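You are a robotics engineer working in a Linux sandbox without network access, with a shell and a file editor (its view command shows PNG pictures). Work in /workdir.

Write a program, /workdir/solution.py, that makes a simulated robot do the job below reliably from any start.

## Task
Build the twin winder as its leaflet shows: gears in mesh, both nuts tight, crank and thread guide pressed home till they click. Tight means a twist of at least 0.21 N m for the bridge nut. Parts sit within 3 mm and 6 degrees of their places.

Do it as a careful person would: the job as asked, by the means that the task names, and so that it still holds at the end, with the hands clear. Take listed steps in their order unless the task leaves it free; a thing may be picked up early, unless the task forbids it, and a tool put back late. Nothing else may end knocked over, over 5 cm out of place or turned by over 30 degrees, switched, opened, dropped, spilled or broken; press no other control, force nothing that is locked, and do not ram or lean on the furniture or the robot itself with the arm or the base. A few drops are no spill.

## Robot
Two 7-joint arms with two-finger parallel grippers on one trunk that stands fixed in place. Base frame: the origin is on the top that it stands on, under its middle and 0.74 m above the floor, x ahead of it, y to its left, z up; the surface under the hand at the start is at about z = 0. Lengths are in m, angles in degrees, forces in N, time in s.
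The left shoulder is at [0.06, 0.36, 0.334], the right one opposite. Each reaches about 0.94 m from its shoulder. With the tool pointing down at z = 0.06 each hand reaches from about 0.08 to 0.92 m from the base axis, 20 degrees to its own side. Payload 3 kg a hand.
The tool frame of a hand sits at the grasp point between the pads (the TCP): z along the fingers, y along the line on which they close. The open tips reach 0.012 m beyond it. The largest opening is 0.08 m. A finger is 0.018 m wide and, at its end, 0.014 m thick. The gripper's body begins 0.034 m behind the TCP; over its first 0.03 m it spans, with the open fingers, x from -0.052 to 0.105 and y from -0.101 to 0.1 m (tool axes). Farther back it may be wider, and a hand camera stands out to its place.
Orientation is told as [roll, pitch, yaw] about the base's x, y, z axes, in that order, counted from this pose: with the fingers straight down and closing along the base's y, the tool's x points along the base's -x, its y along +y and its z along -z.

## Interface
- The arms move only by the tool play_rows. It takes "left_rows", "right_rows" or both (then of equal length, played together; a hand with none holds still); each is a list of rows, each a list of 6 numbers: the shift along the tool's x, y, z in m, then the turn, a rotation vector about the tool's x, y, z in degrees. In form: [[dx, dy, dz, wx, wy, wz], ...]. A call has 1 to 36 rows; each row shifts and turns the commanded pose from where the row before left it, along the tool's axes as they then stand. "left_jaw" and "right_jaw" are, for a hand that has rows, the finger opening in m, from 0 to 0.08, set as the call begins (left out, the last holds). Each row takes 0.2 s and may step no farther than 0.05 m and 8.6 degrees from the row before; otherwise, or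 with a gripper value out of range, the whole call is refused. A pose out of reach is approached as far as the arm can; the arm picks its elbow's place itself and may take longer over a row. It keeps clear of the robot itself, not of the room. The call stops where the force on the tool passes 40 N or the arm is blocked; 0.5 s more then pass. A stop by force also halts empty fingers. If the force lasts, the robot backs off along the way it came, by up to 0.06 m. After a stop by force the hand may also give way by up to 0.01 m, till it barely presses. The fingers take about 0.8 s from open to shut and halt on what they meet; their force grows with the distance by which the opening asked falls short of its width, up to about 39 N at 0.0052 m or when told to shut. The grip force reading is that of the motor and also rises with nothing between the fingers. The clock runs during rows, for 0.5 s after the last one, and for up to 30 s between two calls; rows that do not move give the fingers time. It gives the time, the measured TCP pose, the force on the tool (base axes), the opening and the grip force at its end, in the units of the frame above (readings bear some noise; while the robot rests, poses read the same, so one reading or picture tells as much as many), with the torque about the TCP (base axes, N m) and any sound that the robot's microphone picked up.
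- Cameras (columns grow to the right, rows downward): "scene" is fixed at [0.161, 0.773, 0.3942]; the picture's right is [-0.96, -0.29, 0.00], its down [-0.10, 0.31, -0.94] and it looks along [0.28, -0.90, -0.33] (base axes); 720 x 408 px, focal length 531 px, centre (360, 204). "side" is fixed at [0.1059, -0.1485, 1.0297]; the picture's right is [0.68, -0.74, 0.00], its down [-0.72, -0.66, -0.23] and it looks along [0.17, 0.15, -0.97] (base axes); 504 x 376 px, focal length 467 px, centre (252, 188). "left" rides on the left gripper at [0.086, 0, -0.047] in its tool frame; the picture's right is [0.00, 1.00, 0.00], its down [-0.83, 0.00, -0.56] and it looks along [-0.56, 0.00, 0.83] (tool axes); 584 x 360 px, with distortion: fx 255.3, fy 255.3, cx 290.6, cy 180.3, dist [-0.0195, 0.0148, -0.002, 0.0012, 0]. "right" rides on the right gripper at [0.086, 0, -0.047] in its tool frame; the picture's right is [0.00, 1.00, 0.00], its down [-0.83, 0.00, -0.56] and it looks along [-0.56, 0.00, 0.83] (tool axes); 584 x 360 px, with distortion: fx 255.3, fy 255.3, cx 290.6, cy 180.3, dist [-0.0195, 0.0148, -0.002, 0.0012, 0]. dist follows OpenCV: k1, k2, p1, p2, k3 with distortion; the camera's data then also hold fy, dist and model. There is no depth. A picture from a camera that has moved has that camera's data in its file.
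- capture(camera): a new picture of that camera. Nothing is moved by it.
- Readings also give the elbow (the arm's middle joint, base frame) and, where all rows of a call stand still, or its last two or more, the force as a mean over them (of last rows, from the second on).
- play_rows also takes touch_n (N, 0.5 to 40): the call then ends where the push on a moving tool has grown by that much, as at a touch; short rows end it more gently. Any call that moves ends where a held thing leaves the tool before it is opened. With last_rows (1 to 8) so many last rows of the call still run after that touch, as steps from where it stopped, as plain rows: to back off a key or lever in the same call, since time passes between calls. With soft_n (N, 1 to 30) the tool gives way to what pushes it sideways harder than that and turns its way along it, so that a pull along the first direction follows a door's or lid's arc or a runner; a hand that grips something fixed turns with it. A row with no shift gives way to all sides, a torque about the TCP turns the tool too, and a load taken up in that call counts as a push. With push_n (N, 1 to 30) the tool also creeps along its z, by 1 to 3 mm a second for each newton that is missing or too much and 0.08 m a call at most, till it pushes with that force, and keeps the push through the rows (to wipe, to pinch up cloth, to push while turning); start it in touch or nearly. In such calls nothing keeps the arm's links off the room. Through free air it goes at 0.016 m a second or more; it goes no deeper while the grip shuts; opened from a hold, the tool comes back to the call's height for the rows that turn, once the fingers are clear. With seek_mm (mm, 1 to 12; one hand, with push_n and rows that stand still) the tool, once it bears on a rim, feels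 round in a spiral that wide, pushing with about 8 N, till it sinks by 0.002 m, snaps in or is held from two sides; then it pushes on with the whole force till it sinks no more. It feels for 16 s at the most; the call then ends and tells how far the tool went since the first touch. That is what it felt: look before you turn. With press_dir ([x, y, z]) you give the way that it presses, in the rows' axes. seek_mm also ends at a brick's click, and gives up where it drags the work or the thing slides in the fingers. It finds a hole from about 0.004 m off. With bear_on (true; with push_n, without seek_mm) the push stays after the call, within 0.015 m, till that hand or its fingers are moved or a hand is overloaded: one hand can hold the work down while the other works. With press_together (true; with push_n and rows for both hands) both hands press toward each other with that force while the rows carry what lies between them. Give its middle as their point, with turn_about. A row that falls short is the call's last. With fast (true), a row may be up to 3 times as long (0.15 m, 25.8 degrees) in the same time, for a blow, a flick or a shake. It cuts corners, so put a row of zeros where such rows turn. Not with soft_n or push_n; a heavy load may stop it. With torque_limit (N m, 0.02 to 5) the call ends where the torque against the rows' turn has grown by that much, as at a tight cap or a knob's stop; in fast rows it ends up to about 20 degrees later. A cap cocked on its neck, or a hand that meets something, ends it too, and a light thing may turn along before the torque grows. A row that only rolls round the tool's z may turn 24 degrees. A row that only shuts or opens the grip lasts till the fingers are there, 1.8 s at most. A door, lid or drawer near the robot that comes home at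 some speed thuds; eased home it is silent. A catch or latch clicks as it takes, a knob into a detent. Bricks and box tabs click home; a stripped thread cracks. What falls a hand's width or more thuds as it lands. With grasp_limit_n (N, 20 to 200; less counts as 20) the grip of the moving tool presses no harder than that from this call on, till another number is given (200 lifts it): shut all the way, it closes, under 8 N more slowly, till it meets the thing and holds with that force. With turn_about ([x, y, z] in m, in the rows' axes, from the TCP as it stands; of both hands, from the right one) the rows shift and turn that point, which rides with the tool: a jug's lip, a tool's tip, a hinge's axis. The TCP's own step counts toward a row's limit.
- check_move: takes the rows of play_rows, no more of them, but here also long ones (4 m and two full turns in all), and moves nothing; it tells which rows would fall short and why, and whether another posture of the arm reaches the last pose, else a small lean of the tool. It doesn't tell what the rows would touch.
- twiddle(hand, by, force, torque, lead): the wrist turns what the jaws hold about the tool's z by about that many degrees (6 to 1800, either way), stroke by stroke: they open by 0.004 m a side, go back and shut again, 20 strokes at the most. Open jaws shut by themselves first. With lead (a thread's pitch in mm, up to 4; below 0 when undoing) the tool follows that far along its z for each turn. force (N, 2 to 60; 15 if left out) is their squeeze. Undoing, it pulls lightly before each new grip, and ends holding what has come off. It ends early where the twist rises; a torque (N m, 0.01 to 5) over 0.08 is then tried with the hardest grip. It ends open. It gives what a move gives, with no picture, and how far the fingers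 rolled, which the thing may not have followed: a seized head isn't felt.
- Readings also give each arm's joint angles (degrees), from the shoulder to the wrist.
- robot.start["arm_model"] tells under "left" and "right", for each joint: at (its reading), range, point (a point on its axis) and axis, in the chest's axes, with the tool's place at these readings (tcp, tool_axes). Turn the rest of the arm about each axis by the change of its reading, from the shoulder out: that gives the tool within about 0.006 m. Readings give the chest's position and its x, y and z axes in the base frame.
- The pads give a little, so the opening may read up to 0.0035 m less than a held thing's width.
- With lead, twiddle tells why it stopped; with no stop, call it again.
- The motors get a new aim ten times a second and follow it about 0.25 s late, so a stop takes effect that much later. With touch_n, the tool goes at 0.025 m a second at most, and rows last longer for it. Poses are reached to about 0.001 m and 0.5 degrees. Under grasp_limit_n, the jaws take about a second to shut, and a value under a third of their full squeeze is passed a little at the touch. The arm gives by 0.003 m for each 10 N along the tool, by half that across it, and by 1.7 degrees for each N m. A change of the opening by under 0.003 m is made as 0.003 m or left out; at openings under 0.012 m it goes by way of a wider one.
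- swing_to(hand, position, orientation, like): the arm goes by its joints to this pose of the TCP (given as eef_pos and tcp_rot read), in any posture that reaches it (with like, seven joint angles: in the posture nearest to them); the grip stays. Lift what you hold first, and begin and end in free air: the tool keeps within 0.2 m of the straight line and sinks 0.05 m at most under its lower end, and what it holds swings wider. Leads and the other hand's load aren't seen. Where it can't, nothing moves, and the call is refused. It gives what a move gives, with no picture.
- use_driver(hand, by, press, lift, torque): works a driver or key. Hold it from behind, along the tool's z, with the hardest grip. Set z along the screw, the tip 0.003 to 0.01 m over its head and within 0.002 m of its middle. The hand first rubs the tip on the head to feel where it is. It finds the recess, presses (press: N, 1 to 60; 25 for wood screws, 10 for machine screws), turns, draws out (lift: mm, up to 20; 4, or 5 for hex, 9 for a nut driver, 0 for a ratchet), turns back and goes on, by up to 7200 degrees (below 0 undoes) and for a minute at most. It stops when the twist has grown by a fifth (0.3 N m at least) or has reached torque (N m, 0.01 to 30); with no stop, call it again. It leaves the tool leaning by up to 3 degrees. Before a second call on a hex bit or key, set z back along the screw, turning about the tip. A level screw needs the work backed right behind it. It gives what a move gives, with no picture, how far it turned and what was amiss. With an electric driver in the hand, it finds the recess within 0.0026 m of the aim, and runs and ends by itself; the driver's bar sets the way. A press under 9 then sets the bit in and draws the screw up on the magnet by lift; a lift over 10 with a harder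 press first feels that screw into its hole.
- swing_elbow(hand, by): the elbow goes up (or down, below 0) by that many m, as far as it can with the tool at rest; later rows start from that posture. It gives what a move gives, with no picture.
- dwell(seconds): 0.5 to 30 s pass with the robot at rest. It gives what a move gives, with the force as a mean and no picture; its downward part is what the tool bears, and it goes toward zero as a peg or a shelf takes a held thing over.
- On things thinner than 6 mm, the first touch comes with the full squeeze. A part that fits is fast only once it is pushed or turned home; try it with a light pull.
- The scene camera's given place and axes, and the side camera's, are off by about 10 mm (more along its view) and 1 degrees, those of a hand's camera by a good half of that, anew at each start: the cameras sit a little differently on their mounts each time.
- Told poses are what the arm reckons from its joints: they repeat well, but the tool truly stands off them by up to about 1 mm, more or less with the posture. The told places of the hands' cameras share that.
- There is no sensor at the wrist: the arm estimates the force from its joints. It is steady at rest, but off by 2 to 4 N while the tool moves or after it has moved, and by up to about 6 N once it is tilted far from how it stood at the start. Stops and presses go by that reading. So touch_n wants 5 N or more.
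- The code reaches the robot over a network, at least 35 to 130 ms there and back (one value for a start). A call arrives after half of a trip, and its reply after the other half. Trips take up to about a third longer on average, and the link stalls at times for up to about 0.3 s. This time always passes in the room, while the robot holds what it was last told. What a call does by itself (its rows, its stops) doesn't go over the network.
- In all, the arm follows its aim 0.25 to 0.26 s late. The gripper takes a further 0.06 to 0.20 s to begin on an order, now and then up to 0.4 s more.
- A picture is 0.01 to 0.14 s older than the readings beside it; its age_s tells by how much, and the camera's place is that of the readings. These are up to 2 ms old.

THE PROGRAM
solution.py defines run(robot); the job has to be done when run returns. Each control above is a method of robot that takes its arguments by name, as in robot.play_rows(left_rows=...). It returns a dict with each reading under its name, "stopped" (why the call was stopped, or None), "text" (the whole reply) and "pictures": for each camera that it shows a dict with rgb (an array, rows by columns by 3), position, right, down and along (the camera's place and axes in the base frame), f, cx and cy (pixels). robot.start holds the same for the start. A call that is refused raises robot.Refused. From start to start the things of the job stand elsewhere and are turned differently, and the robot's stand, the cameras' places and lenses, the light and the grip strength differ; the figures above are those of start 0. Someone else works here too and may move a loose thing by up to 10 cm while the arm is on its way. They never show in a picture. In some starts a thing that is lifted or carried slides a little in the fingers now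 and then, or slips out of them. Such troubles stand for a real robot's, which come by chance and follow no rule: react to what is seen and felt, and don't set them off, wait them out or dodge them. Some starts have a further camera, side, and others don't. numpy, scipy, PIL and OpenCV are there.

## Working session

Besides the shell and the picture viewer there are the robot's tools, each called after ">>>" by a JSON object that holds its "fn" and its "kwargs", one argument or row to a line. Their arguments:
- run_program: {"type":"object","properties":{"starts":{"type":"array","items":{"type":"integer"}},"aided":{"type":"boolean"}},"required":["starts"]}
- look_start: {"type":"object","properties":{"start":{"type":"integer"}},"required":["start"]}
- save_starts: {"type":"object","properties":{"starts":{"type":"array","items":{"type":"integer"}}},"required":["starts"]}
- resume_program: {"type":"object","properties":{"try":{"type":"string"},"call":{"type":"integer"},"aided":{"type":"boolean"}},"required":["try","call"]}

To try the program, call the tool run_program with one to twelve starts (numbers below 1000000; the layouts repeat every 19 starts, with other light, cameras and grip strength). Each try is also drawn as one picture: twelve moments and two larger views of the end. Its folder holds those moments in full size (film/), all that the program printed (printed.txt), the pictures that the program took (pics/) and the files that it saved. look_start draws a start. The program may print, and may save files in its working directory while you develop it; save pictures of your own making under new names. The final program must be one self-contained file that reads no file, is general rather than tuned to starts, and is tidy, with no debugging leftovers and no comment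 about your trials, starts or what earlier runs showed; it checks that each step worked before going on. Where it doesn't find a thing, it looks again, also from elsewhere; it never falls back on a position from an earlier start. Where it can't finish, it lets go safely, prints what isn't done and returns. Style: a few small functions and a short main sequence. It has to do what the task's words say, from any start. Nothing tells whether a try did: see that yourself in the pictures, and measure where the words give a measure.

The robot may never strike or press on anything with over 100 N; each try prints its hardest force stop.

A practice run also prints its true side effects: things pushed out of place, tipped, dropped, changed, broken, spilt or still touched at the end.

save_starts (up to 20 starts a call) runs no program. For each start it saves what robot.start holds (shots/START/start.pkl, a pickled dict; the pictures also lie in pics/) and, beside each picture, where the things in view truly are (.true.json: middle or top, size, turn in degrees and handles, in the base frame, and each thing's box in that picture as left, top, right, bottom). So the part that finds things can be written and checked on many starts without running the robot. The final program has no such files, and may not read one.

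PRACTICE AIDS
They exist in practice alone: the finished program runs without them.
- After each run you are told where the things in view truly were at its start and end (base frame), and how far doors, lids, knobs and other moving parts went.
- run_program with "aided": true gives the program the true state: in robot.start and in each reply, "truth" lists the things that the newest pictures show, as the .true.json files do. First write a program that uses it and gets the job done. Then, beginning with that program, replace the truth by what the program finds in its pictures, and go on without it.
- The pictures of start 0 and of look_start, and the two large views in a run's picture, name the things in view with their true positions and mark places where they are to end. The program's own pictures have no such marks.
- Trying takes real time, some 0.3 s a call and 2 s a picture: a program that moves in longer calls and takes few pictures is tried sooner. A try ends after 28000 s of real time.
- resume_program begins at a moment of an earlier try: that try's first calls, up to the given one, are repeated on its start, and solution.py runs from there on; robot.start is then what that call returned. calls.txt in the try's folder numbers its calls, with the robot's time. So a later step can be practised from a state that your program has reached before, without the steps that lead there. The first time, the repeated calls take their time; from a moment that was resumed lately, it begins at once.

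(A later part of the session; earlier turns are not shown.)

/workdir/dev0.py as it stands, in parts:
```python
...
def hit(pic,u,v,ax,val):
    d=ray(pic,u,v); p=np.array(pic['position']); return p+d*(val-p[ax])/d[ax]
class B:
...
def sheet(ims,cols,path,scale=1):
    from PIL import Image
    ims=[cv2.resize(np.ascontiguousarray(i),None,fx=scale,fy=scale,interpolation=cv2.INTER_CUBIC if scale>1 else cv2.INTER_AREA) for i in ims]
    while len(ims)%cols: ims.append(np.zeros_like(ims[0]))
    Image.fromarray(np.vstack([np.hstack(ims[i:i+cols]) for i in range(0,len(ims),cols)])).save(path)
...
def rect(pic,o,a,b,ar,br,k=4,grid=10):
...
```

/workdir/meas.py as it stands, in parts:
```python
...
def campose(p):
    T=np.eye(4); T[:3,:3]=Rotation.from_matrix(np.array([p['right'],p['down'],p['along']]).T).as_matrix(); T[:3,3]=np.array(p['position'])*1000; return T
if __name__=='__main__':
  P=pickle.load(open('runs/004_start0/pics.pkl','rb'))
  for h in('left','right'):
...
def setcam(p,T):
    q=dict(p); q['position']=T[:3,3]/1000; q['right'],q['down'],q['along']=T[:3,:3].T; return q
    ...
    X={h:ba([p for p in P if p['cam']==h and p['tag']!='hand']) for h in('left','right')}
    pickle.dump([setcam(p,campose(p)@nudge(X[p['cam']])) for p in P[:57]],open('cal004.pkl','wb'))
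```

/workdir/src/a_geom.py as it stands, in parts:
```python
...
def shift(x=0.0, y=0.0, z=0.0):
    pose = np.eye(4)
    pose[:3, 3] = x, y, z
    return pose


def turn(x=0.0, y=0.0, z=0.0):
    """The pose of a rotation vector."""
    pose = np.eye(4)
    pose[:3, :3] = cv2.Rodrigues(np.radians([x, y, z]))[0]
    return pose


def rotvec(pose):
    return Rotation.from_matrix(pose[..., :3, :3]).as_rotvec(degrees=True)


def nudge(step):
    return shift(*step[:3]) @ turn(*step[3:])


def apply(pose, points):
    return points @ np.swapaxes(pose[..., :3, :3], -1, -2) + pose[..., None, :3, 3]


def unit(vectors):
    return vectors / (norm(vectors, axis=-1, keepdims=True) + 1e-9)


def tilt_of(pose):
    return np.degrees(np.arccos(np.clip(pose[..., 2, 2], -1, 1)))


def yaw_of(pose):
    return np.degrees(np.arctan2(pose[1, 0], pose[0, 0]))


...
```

View /workdir/v/a.png

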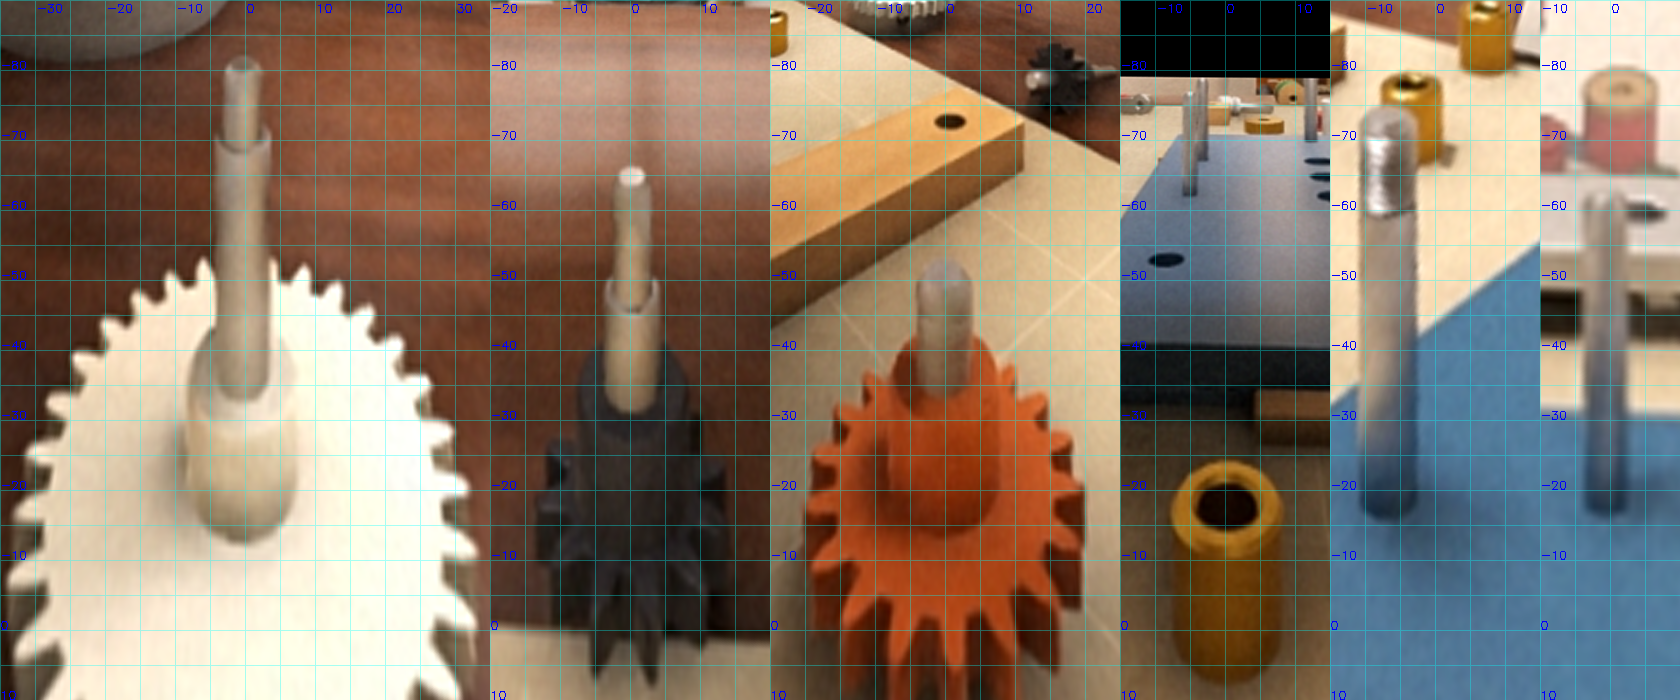

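View /workdir/v/b.png

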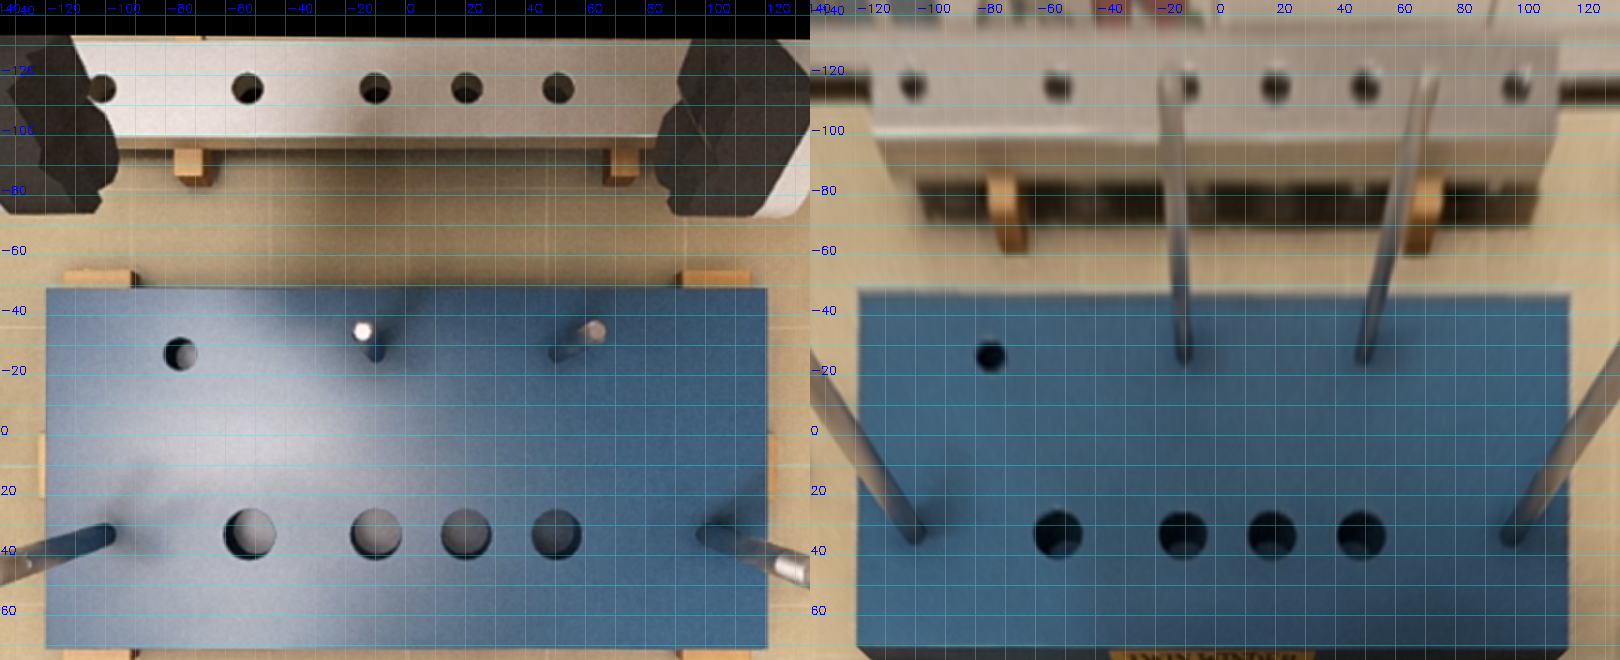

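```bash
cd /workdir; cat > src/b_shape.py <<'E'

# ---------------------------------------------------------------- shapes


@dataclass
class Solid:
    """An upright box, or the cylinder inside it, with the outlines that its top and foot show."""
    low: tuple
    high: tuple
    radius: float
    paint: str
    outlines: list
    holes: tuple = ()
    smooth: bool = False


def ring(x, y, radius, count=24):
    angles = np.arange(count) * 2 * np.pi / count
    return np.c_[x + radius * np.cos(angles), y + radius * np.sin(angles)]


def rod(radius, foot, top, paint=None, x=0, y=0, bore=0):
    return Solid((x - radius, y - radius, foot), (x + radius, y + radius, top), radius, paint,
                 [ring(x, y, radius, 12 if radius < 5 else 24)], ((x, y, bore),) if bore else (), True)


def box(half_x, half_y, foot, top, paint=None, x=0, y=0, holes=()):
    corners = np.array([[-1, -1], [1, -1], [1, 1], [-1, 1]]) * [half_x, half_y] + [x, y]
    return Solid((*corners[0], foot), (*corners[2], top), 1e4, paint, [corners], holes)


def wheel(teeth, foot, top, paint):
    """A spur wheel of module 2 with a tooth on its x axis."""
    tooth = np.array([teeth - 2.6 - 1.9j, teeth + 1.4 - 0.5j, teeth + 1.4 + 0.5j, teeth - 2.6 + 1.9j])
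    outline = np.outer(np.exp(2j * np.pi * np.arange(teeth) / teeth), tooth).ravel()
    return Solid((-teeth, -teeth, foot), (teeth, teeth, top), teeth - 0.5, paint,
                 [np.c_[outline.real, outline.imag]])


def edge_samples(outline, spacing):
    """Points along a closed outline, with their outward normals."""
    samples = []
    for start, end in zip(outline, np.roll(outline, -1, axis=0)):
        count = max(1, round(norm(end - start) / spacing))
        along = unit(end - start)
        samples += [(*(start + (end - start) * (i + 0.5) / count), along[1], -along[0]) for i in range(count)]
    return samples


class Shape:
    """A union of solids: what it hides, how far it is from a point, and how it looks from a place."""

    def __init__(self, *solids, spacing=3.0):
        self.solids = solids
        self.low = np.array([s.low for s in solids], float)
        self.high = np.array([s.high for s in solids], float)
        self.radius = np.array([s.radius for s in solids], float)
        self.centre = (self.low + self.high) / 2
        self.middle = (self.low.min(0) + self.high.max(0)) / 2
        self.size = norm(self.high.max(0) - self.middle)
        rims, flanks, skin = [], [], []
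        for index, solid in enumerate(solids):
            foot, top = solid.low[2], solid.high[2]
            levels = np.linspace(foot, top, 2 * max(1, round((top - foot) / spacing * 1.5)) + 1)[1::2]
            around = edge_samples(solid.outlines[0], spacing)
            bores = [s for hole in solid.holes for s in edge_samples(ring(*hole, 16)[::-1], 9)]
            for z, up in ((foot, -1), (top, 1)):
                rims += [(x, y, z, nx, ny, 0, 0, 0, up) for x, y, nx, ny in around + bores]
                skin += [(x - 2 * nx, y - 2 * ny, z, 0, 0, up, index) for x, y, nx, ny in around[1::2]]
            skin += [(x, y, z, nx, ny, 0, index) for x, y, nx, ny in around[1::2] for z in levels[::2]]
            if solid.smooth:
                flanks += [(*self.centre[index, :2], z, side * solid.radius) for z in levels for side in (-1, 1)]
        self.rims, self.flanks, self.skin = np.array(rims), np.reshape(flanks, (-1, 4)), np.array(skin)
        self.rims = self.rims[self.distance(self.rims[:, :3]) > -1.9]
        self.points = np.r_[self.rims[:, :3], self.skin[:, :3]]

    def distance(self, points):
        offset = points[..., None, :] - self.centre
        gap = abs(offset) - (self.high - self.centre)
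        side = np.maximum(np.maximum(gap[..., 0], gap[..., 1]), np.hypot(offset[..., 0], offset[..., 1]) - self.radius)
        outside = np.hypot(np.maximum(side, 0), np.maximum(gap[..., 2], 0))
        return (outside + np.minimum(np.maximum(side, gap[..., 2]), 0)).min(-1)

    def hides(self, points, eye, skin=0.25):
        """Which points the eye cannot see for this shape."""
        rays = (eye - points + 1e-7)[:, None]
        ends = (self.low + skin - points[:, None]) / rays, (self.high - skin - points[:, None]) / rays
        offset, flat = points[:, None, :2] - self.centre[:, :2], rays[..., :2]
        square = (flat ** 2).sum(-1)
        nearest = -(offset * flat).sum(-1) / square
        half = np.sqrt(np.maximum(nearest ** 2 - ((offset ** 2).sum(-1) - (self.radius - skin) ** 2) / square, 0))
        enter = np.maximum(np.minimum(*ends).max(-1), np.maximum(nearest - half, 0))
        leave = np.minimum(np.maximum(*ends).min(-1), np.minimum(nearest + half, 1))
        return (leave > enter).any(1)

    def contour(self, eye):
        """The edge points that the eye sees, their tangents, and whether each lies on an outer edge."""
        points, side, cap = np.split(self.rims, 3, axis=1)
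        faces = np.array([((eye - points) * normal).sum(1) > 0 for normal in (side, cap)])
        points, tangents, outer = points[faces.any(0)], np.cross(cap, side)[faces.any(0)], ~faces.all(0)[faces.any(0)]
        towards = (eye - self.flanks[:, :3]) * [1, 1, 0]
        radius = self.flanks[:, 3:]
        lean = np.clip(radius / (norm(towards, axis=1, keepdims=True) + 1e-6), -1, 1)
        out = unit(towards) * lean + np.cross([0, 0, 1], unit(towards)) * np.sqrt(1 - lean ** 2)
        points = np.r_[points, self.flanks[:, :3] + out * radius]
        tangents = np.r_[tangents, np.tile([0, 0, 1], (len(out), 1))]
        outer = np.r_[outer, np.ones(len(out), bool)]
        seen = ~self.hides(points, eye)
        return points[seen], tangents[seen], outer[seen]

    def surface(self, eye):
        """The surface points that face the eye, and the solid that each belongs to."""
        skin = self.skin[(unit(eye - self.skin[:, :3]) * self.skin[:, 3:6]).sum(1) > 0.4]
        skin = skin[~self.hides(skin[:, :3], eye)]
        return skin[:, :3], skin[:, 6].astype(int)
E
cat > src/d_see.py <<'E'

# ---------------------------------------------------------------- seeing


class View:
    """An undistorted picture with the camera's pose. `screens` are the shapes that may hide things in it."""

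    def __init__(self, picture, mount_error):
        self.lens = np.array([[picture["f"], 0, picture["cx"]],
                              [0, picture.get("fy", picture["f"]), picture["cy"]], [0, 0, 1]])
        self.size = picture["rgb"].shape[1::-1]
        maps = cv2.initUndistortRectifyMap(self.lens, np.array(picture.get("dist", np.zeros(5)), float), None,
                                           self.lens, self.size, cv2.CV_32FC1)
        self.rgb = cv2.remap(np.ascontiguousarray(picture["rgb"]), *maps, cv2.INTER_CUBIC,
                             borderMode=cv2.BORDER_REPLICATE)
        self.log = np.log(cv2.GaussianBlur(self.rgb.astype(np.float32), (0, 0), 0.6) + 40)
        self.told = shift(*np.multiply(picture["position"], 1000))
        axes = np.transpose([picture["right"], picture["down"], picture["along"]])
        self.told[:3, :3] = Rotation.from_matrix(axes).as_matrix()
        self.pose = self.told @ mount_error
        self.screens = []

    def pixels(self, in_camera):
        return (in_camera @ self.lens.T)[..., :2] / np.maximum(in_camera[..., 2:], 1e-3)

    def project(self, points):
        return self.pixels(apply(inv(self.pose), points))

    def shows(self, points, screens=()):
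        pixels = self.project(points)
        shown = ((pixels > 4) & (pixels < np.subtract(self.size, 5))).all(-1)
        for shape, pose in [*self.screens, *screens]:
            local = apply(inv(pose), np.r_[points[shown], [self.pose[:3, 3]]])
            shown[shown] = ~shape.hides(local[:-1], local[-1])
        return shown


def sample(image, pixels):
    """Image values at an array of places that has two leading axes."""
    return cv2.remap(image, pixels.astype(np.float32), None, cv2.INTER_LINEAR, borderMode=cv2.BORDER_REPLICATE)


def outline_in(view, shape, pose, screens=()):
    """The shape's visible edge points (in its own frame), their pixels and their normals in the picture."""
    relative = inv(view.pose) @ pose
    points, tangents, outer = shape.contour(inv(relative)[:3, 3])
    shown = view.shows(apply(pose, points), screens)
    points, tangents = points[shown], tangents[shown]
    pixels = view.pixels(apply(relative, points))
    along = unit(view.pixels(apply(relative, points + 0.1 * tangents)) - pixels)
    return points, pixels, along[:, ::-1] * [1, -1], outer[shown]


def nearest_edges(view, pixels, normals, reach):
    """How far along each normal the best edge lies, and how clear it is."""
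    steps = np.arange(-reach - 1, reach + 1.1, 0.5)
    profile = sample(view.log, pixels[:, None] + steps[:, None] * normals[:, None])
    slope = norm(profile[:, 2:] - profile[:, :-2], axis=-1)
    before, peak, after = slope[:, :-2], slope[:, 1:-1], slope[:, 2:]
    clear = (peak >= before) * (peak > after) * peak ** 2 / (peak ** 2 + 0.08 ** 2)
    best = np.arange(len(pixels)), (clear * np.exp(-(steps[2:-2] / reach) ** 2)).argmax(1)
    between = 0.25 * (after - before)[best] / np.maximum((2 * peak - before - after)[best], 1e-6)
    return steps[2:-2][best[1]] + np.clip(between, -0.25, 0.25), clear[best]


def fit(shape, views, model, spread, reaches, screens=()):
    """Finds the numbers for which model(numbers, view), the shape's pose, lies on the pictures' edges.

    `spread` tells how far from zero each number is expected, `reaches` how far to look for edges in each round.
    """
    spread = np.array(spread, float)
    numbers = np.zeros(len(spread))
    for reach in reaches:
        slopes, misses, weights = [np.zeros((0, len(spread)))], [[]], [[]]
        for view in views:
            points, pixels, normals, _ = outline_in(view, shape, model(numbers, view), screens)
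            if len(points):
                varied = np.array([model(numbers + 0.01 * step, view) for step in np.eye(len(spread))])
                slopes.append(((view.project(apply(varied, points)) - pixels) * normals).sum(-1).T / 0.01)
                miss, clear = nearest_edges(view, pixels, normals, reach)
                misses.append(miss)
                weights.append(clear)
        slopes, misses, weights = map(np.concatenate, (slopes, misses, weights))
        step = np.zeros(len(spread))
        for tolerance in (reach, reach / 2, reach / 4, reach / 4):
            weighed = slopes.T * weights / (1 + ((misses - slopes @ step) / tolerance) ** 2) ** 2 / reach ** 2
            step = np.linalg.solve(weighed @ slopes + np.diag(spread ** -2), weighed @ misses - numbers / spread ** 2)
        numbers = numbers + step
    return numbers
E
cat > dv.py <<'E'
import glob,pickle,time,json,sys
exec(''.join(open(f).read() for f in sorted(glob.glob('/workdir/src/*.py'))))
from dev0 import loadpics,sheet,rect,proj
np.set_printoptions(precision=2,suppress=True,linewidth=170)
def overlay(view,items,centre=None,half=45,k=5,screens=()):
    if centre is None: x0=y0=0; im=view.rgb
    else:
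        c=view.project(np.array([centre],float))[0]; x0,y0=int(c[0])-half,int(c[1])-half
        im=cv2.warpAffine(view.rgb,np.float32([[1,0,-x0],[0,1,-y0]]),(2*half,2*half))
    im=cv2.resize(im,None,fx=k,fy=k,interpolation=cv2.INTER_CUBIC)
    for shape,pose in items:
        for u,v in outline_in(view,shape,pose,screens)[1]:
            cv2.circle(im,(int(round((u-x0+.5)*k-.5)),int(round((v-y0+.5)*k-.5))),1 if k>2 else 0,(0,255,255),-1)
    return im
def edgescore(shape,views,pose):
    s=[]
    for v in views:
        _,px,n,_=outline_in(v,shape,pose)
        if len(px):
            g=norm(sample(v.log,(px+.6*n)[None])-sample(v.log,(px-.6*n)[None]),axis=-1)[0]; s.append(np.sqrt(g))
    return np.concatenate(s).mean()
E
cat > t1.py <<'E'
from dv import *
P=pickle.load(open('runs/004_start0/pics.pkl','rb'))[:57]
def plate(hx=60,hy=120,row=-22,back=38,rb=8.4,rg=5.3,post=73,pin=62,gy=75,y0=52,y1=10,y2=-20,y3=-50,py=100,rp=4,rr=3):
    return Shape(box(hx,hy,22.5,23,holes=[(row,y,rb) for y in(y0,y1,y2,y3)]+[(back,gy,rg)]),*[rod(rp,23,post,x=row,y=y) for y in(-py,py)],*[rod(rr,23,pin,x=back,y=y) for y in(y1,y3)])
S=plate(); out={}
for h,x0 in(('left',[-2,3.5,18,0,0,0]),('right',[-1.7,1.8,-6,0,0,0])):
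    E=nudge(np.array(x0,float)); T=shift(339,-20,0)
    for it in range(2):
        V=[View(p,E) for p in P if p['cam']==h and p['tag']=='plate']
        t=time.time(); x=fit(S,V,lambda x,v:v.pose@inv(nudge(x[:6]))@inv(v.pose)@T@nudge(x[6:]),[10,10,10,1,1,1,10,10,10,1,1,3],[12,8,5,3,2,2,1.5] if it==0 else [2,1.5])
        E=E@nudge(x[:6]); T=T@nudge(x[6:])
    print(h,time.time()-t,E[:3,3],rotvec(E),T[:3,3],rotvec(T))
    V=[View(p,E) for p in P if p['cam']==h and p['tag']=='plate']
    for v in V: print('   ',fit(S,[v],lambda x,v:T@nudge(x),[2,2,2,.3,.3,.3],[3,2,1.5]))
    out[h]=E,T
    import inspect
    d={k:p.default for k,p in inspect.signature(plate).parameters.items()}
    r={}
    for k in d:
        vals=d[k]+np.arange(-1.5,1.6,.25)*(2 if k in('post','pin') else .4); r[k]=round(float(vals[np.argmax([edgescore(plate(**{k:a}),V,T) for a in vals])]),2)
    print(r)
pickle.dump(out,open('cal004.pkl','wb'))
sheet([overlay(V[i],[(S,T)],k=1.4) for i in(1,8)],2,'v/a.png')
E
python3 t1.py
```

```text
left 0.06543231010437012 [-2.7   3.39 18.27] [-0.21  0.12  0.18] [339.02 -20.37   1.87] [-0.11  0.19  0.09]
    [-0.09 -0.29 -0.12  0.05 -0.03  0.03]
    [ 0.02  0.09 -0.3   0.11 -0.09 -0.02]
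    [-0.1   0.13 -0.07  0.02  0.    0.02]
    [-0.09  0.18  0.26  0.02  0.01  0.03]
    [-0.11  0.21  0.19  0.03  0.02 -0.02]
    [ 0.08 -0.24  0.04  0.11 -0.04 -0.03]
    [0.08 0.21 0.04 0.   0.01 0.02]
    [ 0.03 -0.01  0.36  0.08 -0.08 -0.05]
    [ 0.2   0.08 -0.04 -0.02  0.01  0.01]
    [-0.04 -0.05 -0.3   0.06 -0.04 -0.01]
    [ 0.25 -0.18 -0.15  0.06 -0.04 -0.04]
{'hx': 59.9, 'hy': 119.9, 'row': -22.1, 'back': 38.2, 'rb': 8.5, 'rg': 5.4, 'post': 74.5, 'pin': 64.0, 'gy': 75.1, 'y0': 52.0, 'y1': 9.9, 'y2': -20.1, 'y3': -50.2, 'py': 100.2, 'rp': 3.9, 'rr': 2.9}
right 0.08918428421020508 [-3.17  3.77 -7.29] [ 0.27  0.25 -0.74] [339.98 -19.95   0.85] [-0.09  0.26  0.25]
    [-0.21 -0.11 -0.31  0.07 -0.    0.08]
    [-0.07 -0.32  0.06  0.17 -0.05 -0.06]
    [-0.09  0.08  0.15 -0.    0.06  0.  ]
    [ 0.02  0.02 -0.24 -0.1   0.02 -0.01]
    [ 0.48 -0.11  0.46 -0.08 -0.06  0.05]
    [-0.06 -0.    0.06  0.01  0.02  0.02]
    [-0.17  0.06 -0.17 -0.02 -0.03  0.09]
    [-0.04  0.03 -0.05  0.02 -0.04  0.03]
    [-0.42  0.37 -0.15 -0.08  0.25  0.02]
    [ 0.07 -0.02  0.41  0.1   0.03 -0.07]
    [ 0.15 -0.13  0.15  0.02  0.04 -0.08]
{'hx': 60.0, 'hy': 120.1, 'row': -22.1, 'back': 38.1, 'rb': 8.5, 'rg': 5.2, 'post': 73.5, 'pin': 65.0, 'gy': 75.1, 'y0': 52.0, 'y1': 10.1, 'y2': -20.0, 'y3': -50.1, 'py': 100.0, 'rp': 3.9, 'rr': 2.7}
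```

```bash
cd /workdir; cat > t2.py <<'E'
from dv import *
import inspect
P=pickle.load(open('runs/004_start0/pics.pkl','rb'))[:57]; C=pickle.load(open('cal004.pkl','rb'))
V=[View(p,C[p['cam']][0]) for p in P]
def big(w0=14,w1=22,hub=37,rh=8,sh=70,rt=2.8): return Shape(rod(4,0,sh),rod(rt,sh,79.5),wheel(30,w0,w1,''),rod(rh,w1,hub))
def spin(w0=14,w1=22,hub=35,rh=8,sh=48,rt=2.8): return Shape(rod(4,0,sh),rod(rt,sh,64.5),wheel(12,w0,w1,''),rod(rh,w1,hub))
def idler(w0=14,w1=22,hub=37,rh=8,rs=4): return Shape(rod(rs,0,49.5),wheel(18,w0,w1,''),rod(rh,w1,hub))
def bush(r=8,b=4.5,h=18): return Shape(rod(r,18-h,h,bore=b))
def spacer(r=9,b=4.5,h=32): return Shape(rod(r,32-h,h,bore=b))
def nut(r=15,b=4,z=4): return Shape(rod(r,z,14,bore=b),rod(8,0,z))
def bob(r=12.5,b=3.4,h=13): return Shape(rod(r,13-h,h,bore=b))
def reel(r=15.5,rt=14.5,f=4,b=3.5,h=24): return Shape(rod(r,-h,f-h,bore=b),rod(rt,f-h,h-f),rod(r,h-f,h,bore=b))
def guide(r=5,R=9,a=44,b=48,c=52,d=64,z=0): return Shape(rod(r,z,c),rod(R,a,b),rod(R,c,d))
def crank(R=10,h=13,b=3.2,t=4,w=7,e=37,k=30,rk=7.5,k0=6,k1=28): return Shape(rod(R,0,h,bore=b),box((e-7)/2,w,0,t,x=(e+7)/2),rod(rk,k0,k1,x=k))
def bar(hx=16,hy=114,r=5,re=5): return Shape(box(hx,hy,0,8,holes=[(0,y,r) for y in(52,10,-20,-50)]+[(0,y,re) for y in(100,-100)]))
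def rack(hx=117,hy=16,h=18): return Shape(box(hx,hy,0,h))
def block(hx=18,hy=18,h=18,r=6): return Shape(box(hx,hy,0,h,holes=[(0,0,r)]))
def mat(hx=160,hy=370,h=8): return Shape(box(hx,hy,-h,0))
J=[(big,shift(151,90,0),[20,21,22],12),(spin,shift(505,267,0),[23,24,25],30),(idler,shift(306,302,9),[16,17,18,19],20),(bush,shift(356,144,9),[13,14,15],0),(spacer,shift(295,-185,9),range(37,42),0),(nut,shift(344,-208,9),range(37,42),0),(bob,shift(295,-250,9),range(37,42),0),
(reel,shift(312,-412,15)@turn(z=-87)@turn(y=90),range(52,56),0),(guide,shift(330,-330,14)@turn(z=30)@turn(y=85),range(42,47),0),(crank,shift(455,-330,19)@turn(z=-29)@turn(x=90),range(47,52),0),(bar,shift(465,-20,19),[1,2,11,12],0),(rack,shift(338,210,9),[0,2,4,14,15,17,18,19],0),(block,shift(392,-272,9),range(37,47),0)]
ims=[]
rng=np.random.default_rng(0)
for f,T,idx,per in J:
    vs=[V[i] for i in idx]; d={k:p.default for k,p in inspect.signature(f).parameters.items()}; S=f()
    c=[]
    for i in range(24):
        T0=T@turn(z=per*i/24) if per else shift(*rng.normal(0,4,2))@T
        T1=T0@nudge(fit(S,vs,lambda x,v:T0@nudge(x),[5,5,5,5,5,5],[3,2,1.5] if per else [10,6,4,3,2,1.5])); c.append((edgescore(S,vs,T1),i,T1))
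    T=max(c)[2]
    for it in range(3):
        for k in d:
            vals=d[k]+np.arange(-2,2.1,.5)/(1,2,4)[it]; d[k]=round(float(vals[np.argmax([edgescore(f(**{**d,k:a}),vs,T) for a in vals])]),2)
        S=f(**d); T0=T; T=T0@nudge(fit(S,vs,lambda x,v:T0@nudge(x),[5,5,5,5,5,5],[2,1.5]))
    print(f.__name__,T[:3,3],round(tilt_of(T),1),round(yaw_of(T),1),d)
    if f not in(bar,rack,block): ims+=[overlay(vs[i],[(S,T)],apply(T,S.middle[None])[0],*( (75,2) if f is big else (50,3) if S.size>27 else (37,300/74)))[::-1,::-1] for i in(1,2)]
sheet(ims,5,'v/a.png')
E
python3 t2.py
```

```text
big [150.2   89.76   0.76] 0.8 3.6 {'w0': 12.88, 'w1': 22.0, 'hub': 34.88, 'rh': 7.88, 'sh': 70.5, 'rt': 2.67}
spin [504.37 266.37  -0.31] 0.4 12.2 {'w0': 14.25, 'w1': 22.0, 'hub': 36.38, 'rh': 7.38, 'sh': 49.5, 'rt': 2.8}
idler [305.13 301.79   8.9 ] 0.5 11.4 {'w0': 14.62, 'w1': 22.0, 'hub': 36.25, 'rh': 7.38, 'rs': 4.0}
bush [355.53 143.3    9.23] 2.8 -2.0 {'r': 7.75, 'b': 4.38, 'h': 17.75}
spacer [ 295.1  -185.28    8.81] 0.3 -0.0 {'r': 9.0, 'b': 4.38, 'h': 31.88}
nut [ 344.2  -208.02    8.73] 0.9 -0.0 {'r': 14.62, 'b': 4.0, 'z': 5.25}
bob [ 295.74 -250.3     9.11] 0.9 0.0 {'r': 12.5, 'b': 3.27, 'h': 12.38}
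reel [ 311.73 -412.35   17.62] 89.9 -88.8 {'r': 15.5, 'rt': 15.12, 'f': 4.25, 'b': 6.5, 'h': 24.0}
guide [ 327.93 -329.12   12.46] 83.1 29.3 {'r': 4.38, 'R': 9.0, 'a': 44.0, 'b': 48.5, 'c': 52.0, 'd': 62.0, 'z': 3.5}
crank [ 459.91 -324.75   17.53] 92.4 -28.7 {'R': 7.0, 'h': 11.5, 'b': 2.83, 't': 1.88, 'w': 5.38, 'e': 36.0, 'k': 29.88, 'rk': 7.38, 'k0': 4.38, 'k1': 25.0}
bar [464.41 -20.34  18.52] 0.7 0.1 {'hx': 16.0, 'hy': 114.62, 'r': 5.0, 're': 4.5}
rack [328.36 222.2    7.33] 3.6 -0.0 {'hx': 116.5, 'hy': 15.25, 'h': 17.12}
block [ 390.96 -274.7     6.54] 2.0 0.3 {'hx': 17.5, 'hy': 15.75, 'h': 18.0, 'r': 6.0}
```

View /workdir/v/a.png

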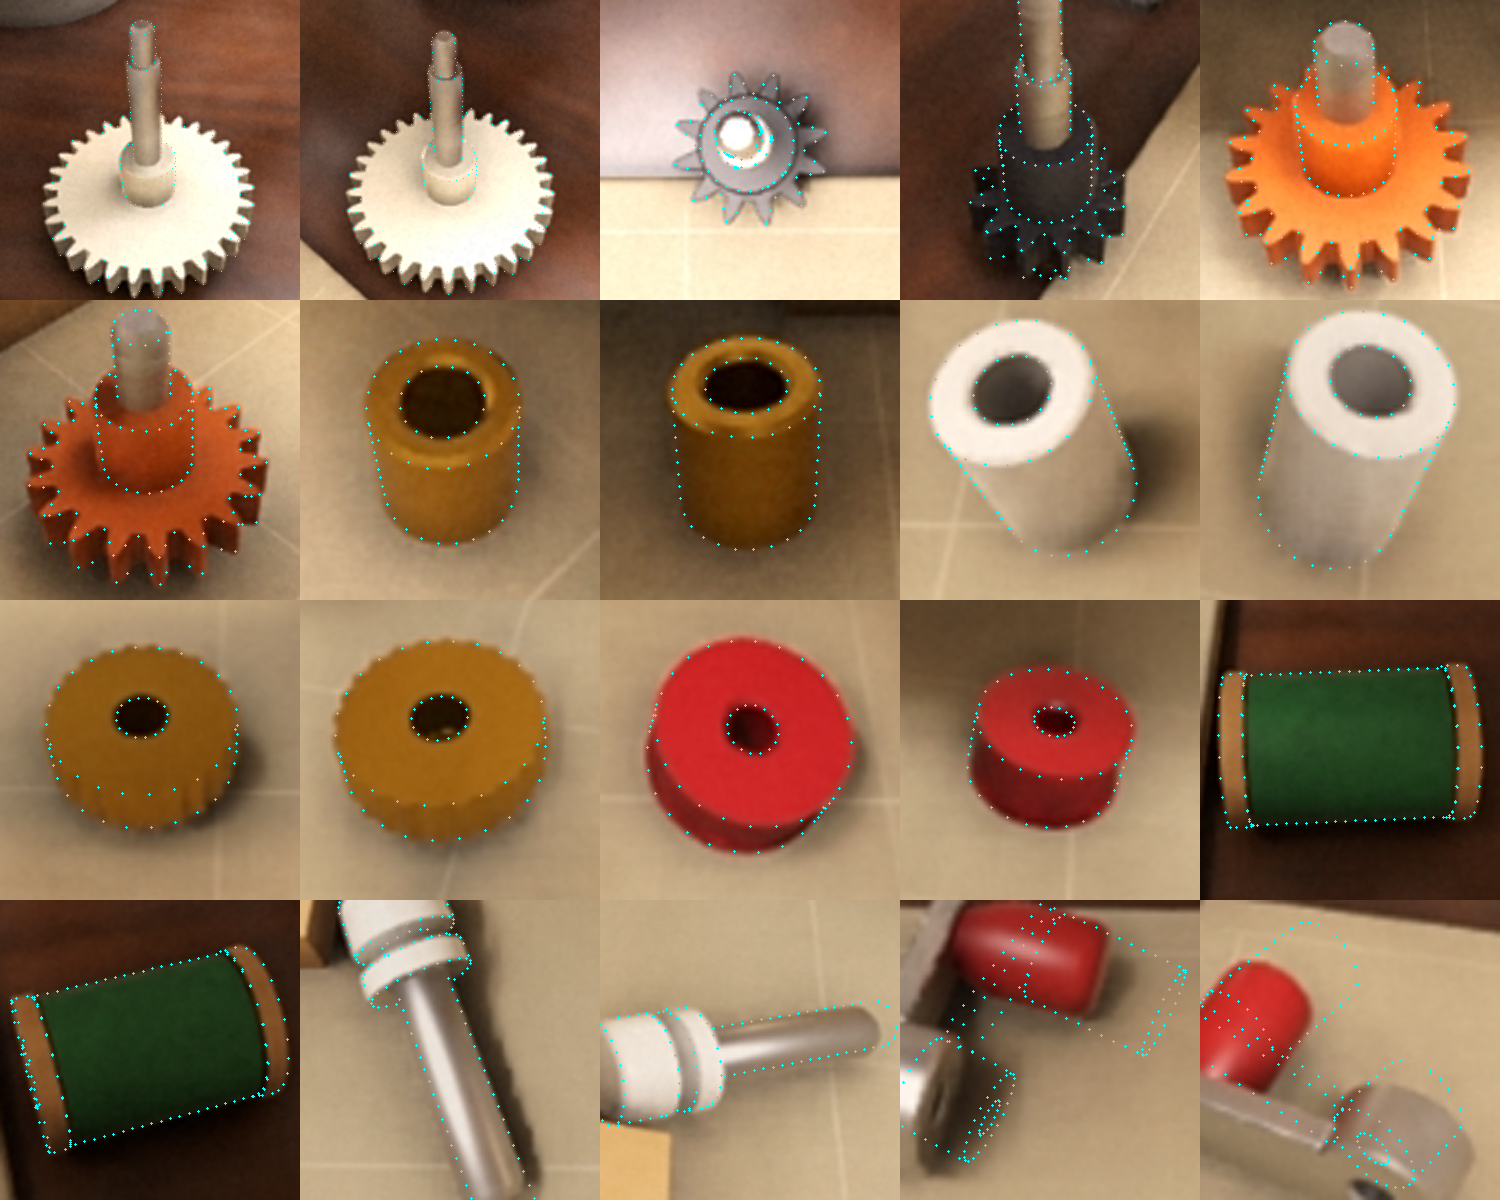

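```bash
cd /workdir; cat > t3.py <<'E'
from dv import *
from meas import setcam,campose
P=pickle.load(open('runs/004_start0/pics.pkl','rb'))[:57]; C=pickle.load(open('cal004.pkl','rb'))
P=[setcam(p,campose(p)@C[p['cam']][0]) for p in P]
def top(i,c,yaw,ar,br,k,g=5):
    R=turn(z=yaw); return rect(P[i],np.array(c)/1000,R[:3,0],-R[:3,1],ar,br,k,g)
a=np.hstack([top(47,(462,-318,18),-29,(-20,50),(-15,45),7),top(48,(462,-318,18),-29,(-20,50),(-15,45),7),top(42,(328,-329,16),29,(-5,75),(-30,30),7)])
b=np.hstack([top(0,(340,-20,10),-90,(-420,420),(-200,200),1.2,20),top(42,(340,-20,28),-90,(220,300),(-100,-20),6,5),np.zeros((480,52,3),np.uint8)])
sheet([np.vstack([a,b])],1,'v/a.png')
E
python3 t3.py
```

```text
(no output)
```

View /workdir/v/a.png

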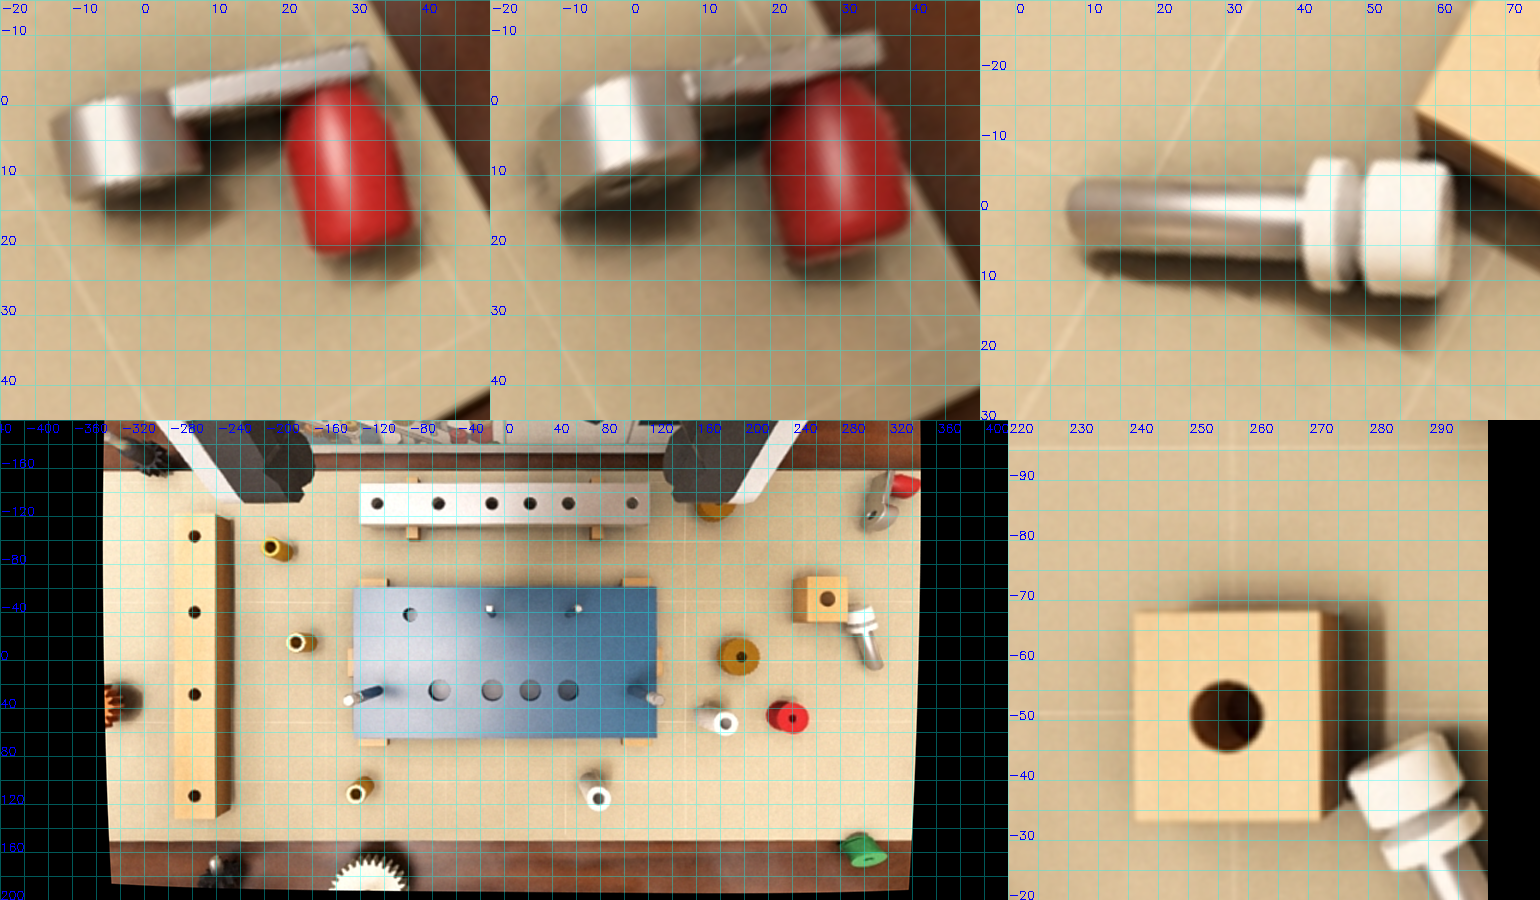

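```bash
cd /workdir; python3 - <<'E'
s=open('t2.py').read()
i=s.index('J=[');j=s.index('ims=[]')
s=s[:i]+'''
def guide(r=5,R=9,a=34,b=39.5,c=42.5,d=54): return Shape(rod(r,0,c),rod(R,a,b),rod(R,c,d))
def crank(R=10,h=13,b=3.2,t=4,w=7,e=37,k=30,rk=7.3,k0=9,k1=28): return Shape(rod(R,0,h,bore=b),box((e-7)/2,w,0,t,x=(e+7)/2),rod(5.5,t,k0,x=k),rod(rk,k0,k1-3,x=k),rod(6,k1-3,k1,x=k))
def rack(hx=114,hy=15,h=16,a=95,b=38,c=-24,d=-100,r=4.7): return Shape(box(hx,hy,16-h,16,holes=[(x,0,r) for x in(a,b,c,d)]))
def block(hx=17.5,hy=15.5,h=16,r=6): return Shape(box(hx,hy,16-h,16,holes=[(0,0,r)]))
def mat(hx=147,hy=350): return Shape(box(hx,hy,-.1,0),spacing=8)
def sl(hx=26,hy=4.5,y=70): return Shape(box(hx,hy,0,10,y=y),box(hx,hy,0,10,y=-y))
J=[(guide,shift(334,-325,14)@turn(z=26)@turn(y=84),range(42,47),0),(crank,shift(459,-315,19)@turn(z=-16)@turn(x=90),range(47,52),0),(rack,shift(336,222,9),[0,2,4,14,15,17,18,19],0),(block,shift(390,-275,9),range(37,47),0),(mat,shift(345,-10,9),[0,4,5,16,17,18,19,20,23,24,25,42,43,47,48,49,51,52],0),(sl,shift(465,-20,9),[0,11,12],0)]
'''+s[j:].replace("(bar,rack,block)","(bar,rack,block,mat,sl)").replace('(50,3) if S.size>27 else (37,300/74)','(60,3)').replace('for i in(1,2)','for i in(0,1,2,4)').replace('sheet(ims,5','sheet(ims,4')
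open('t2b.py','w').write(s)
E
python3 t2b.py; python3 - <<'E'
from dev0 import *
# pole, arm bases, cloth, table from the overhead pictures, rectified to z=0
ims=[]
for s in (3,5,7,13):
    d=pickle.load(open(f'shots/{s}/start.pkl','rb'))['pictures']
    ims.append(rect(d['side'],[0,0,0],[0,-1,0],[-1,0,0],(-700,700),(-700,250),.55,50))
sheet(ims,2,'v/b.png')
ims=[]
for s in (1,3,4,5):
    d=pickle.load(open(f'shots/{s}/start.pkl','rb'))['pictures']
    ims.append(rect(d['scene'],[0,0,0],[1,0,0],[0,0,-1],(-200,160),(-450,30),1.1,20))
sheet(ims,4,'v/c.png')
E
```

```text
guide [ 336.14 -324.39   13.64] 83.3 25.9 {'r': 4.88, 'R': 9.0, 'a': 34.5, 'b': 39.0, 'c': 42.5, 'd': 52.5}
crank [ 458.6  -316.85   19.18] 91.0 -15.4 {'R': 9.88, 'h': 10.88, 'b': 2.95, 't': 4.0, 'w': 6.75, 'e': 35.38, 'k': 30.12, 'rk': 7.42, 'k0': 7.25, 'k1': 30.0}
rack [341.95 224.29   8.29] 0.1 0.1 {'hx': 113.12, 'hy': 15.12, 'h': 15.88, 'a': 98.0, 'b': 37.25, 'c': -27.5, 'd': -101.88, 'r': 4.08}
block [ 390.44 -274.93    8.49] 0.4 0.2 {'hx': 17.88, 'hy': 16.0, 'h': 15.38, 'r': 6.0}
mat [336.1   -9.42  14.99] 2.1 0.1 {'hx': 146.88, 'hy': 350.12}
sl [464.96 -25.09   8.94] 3.4 -1.0 {'hx': 26.12, 'hy': 4.62, 'y': 70.0}
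```

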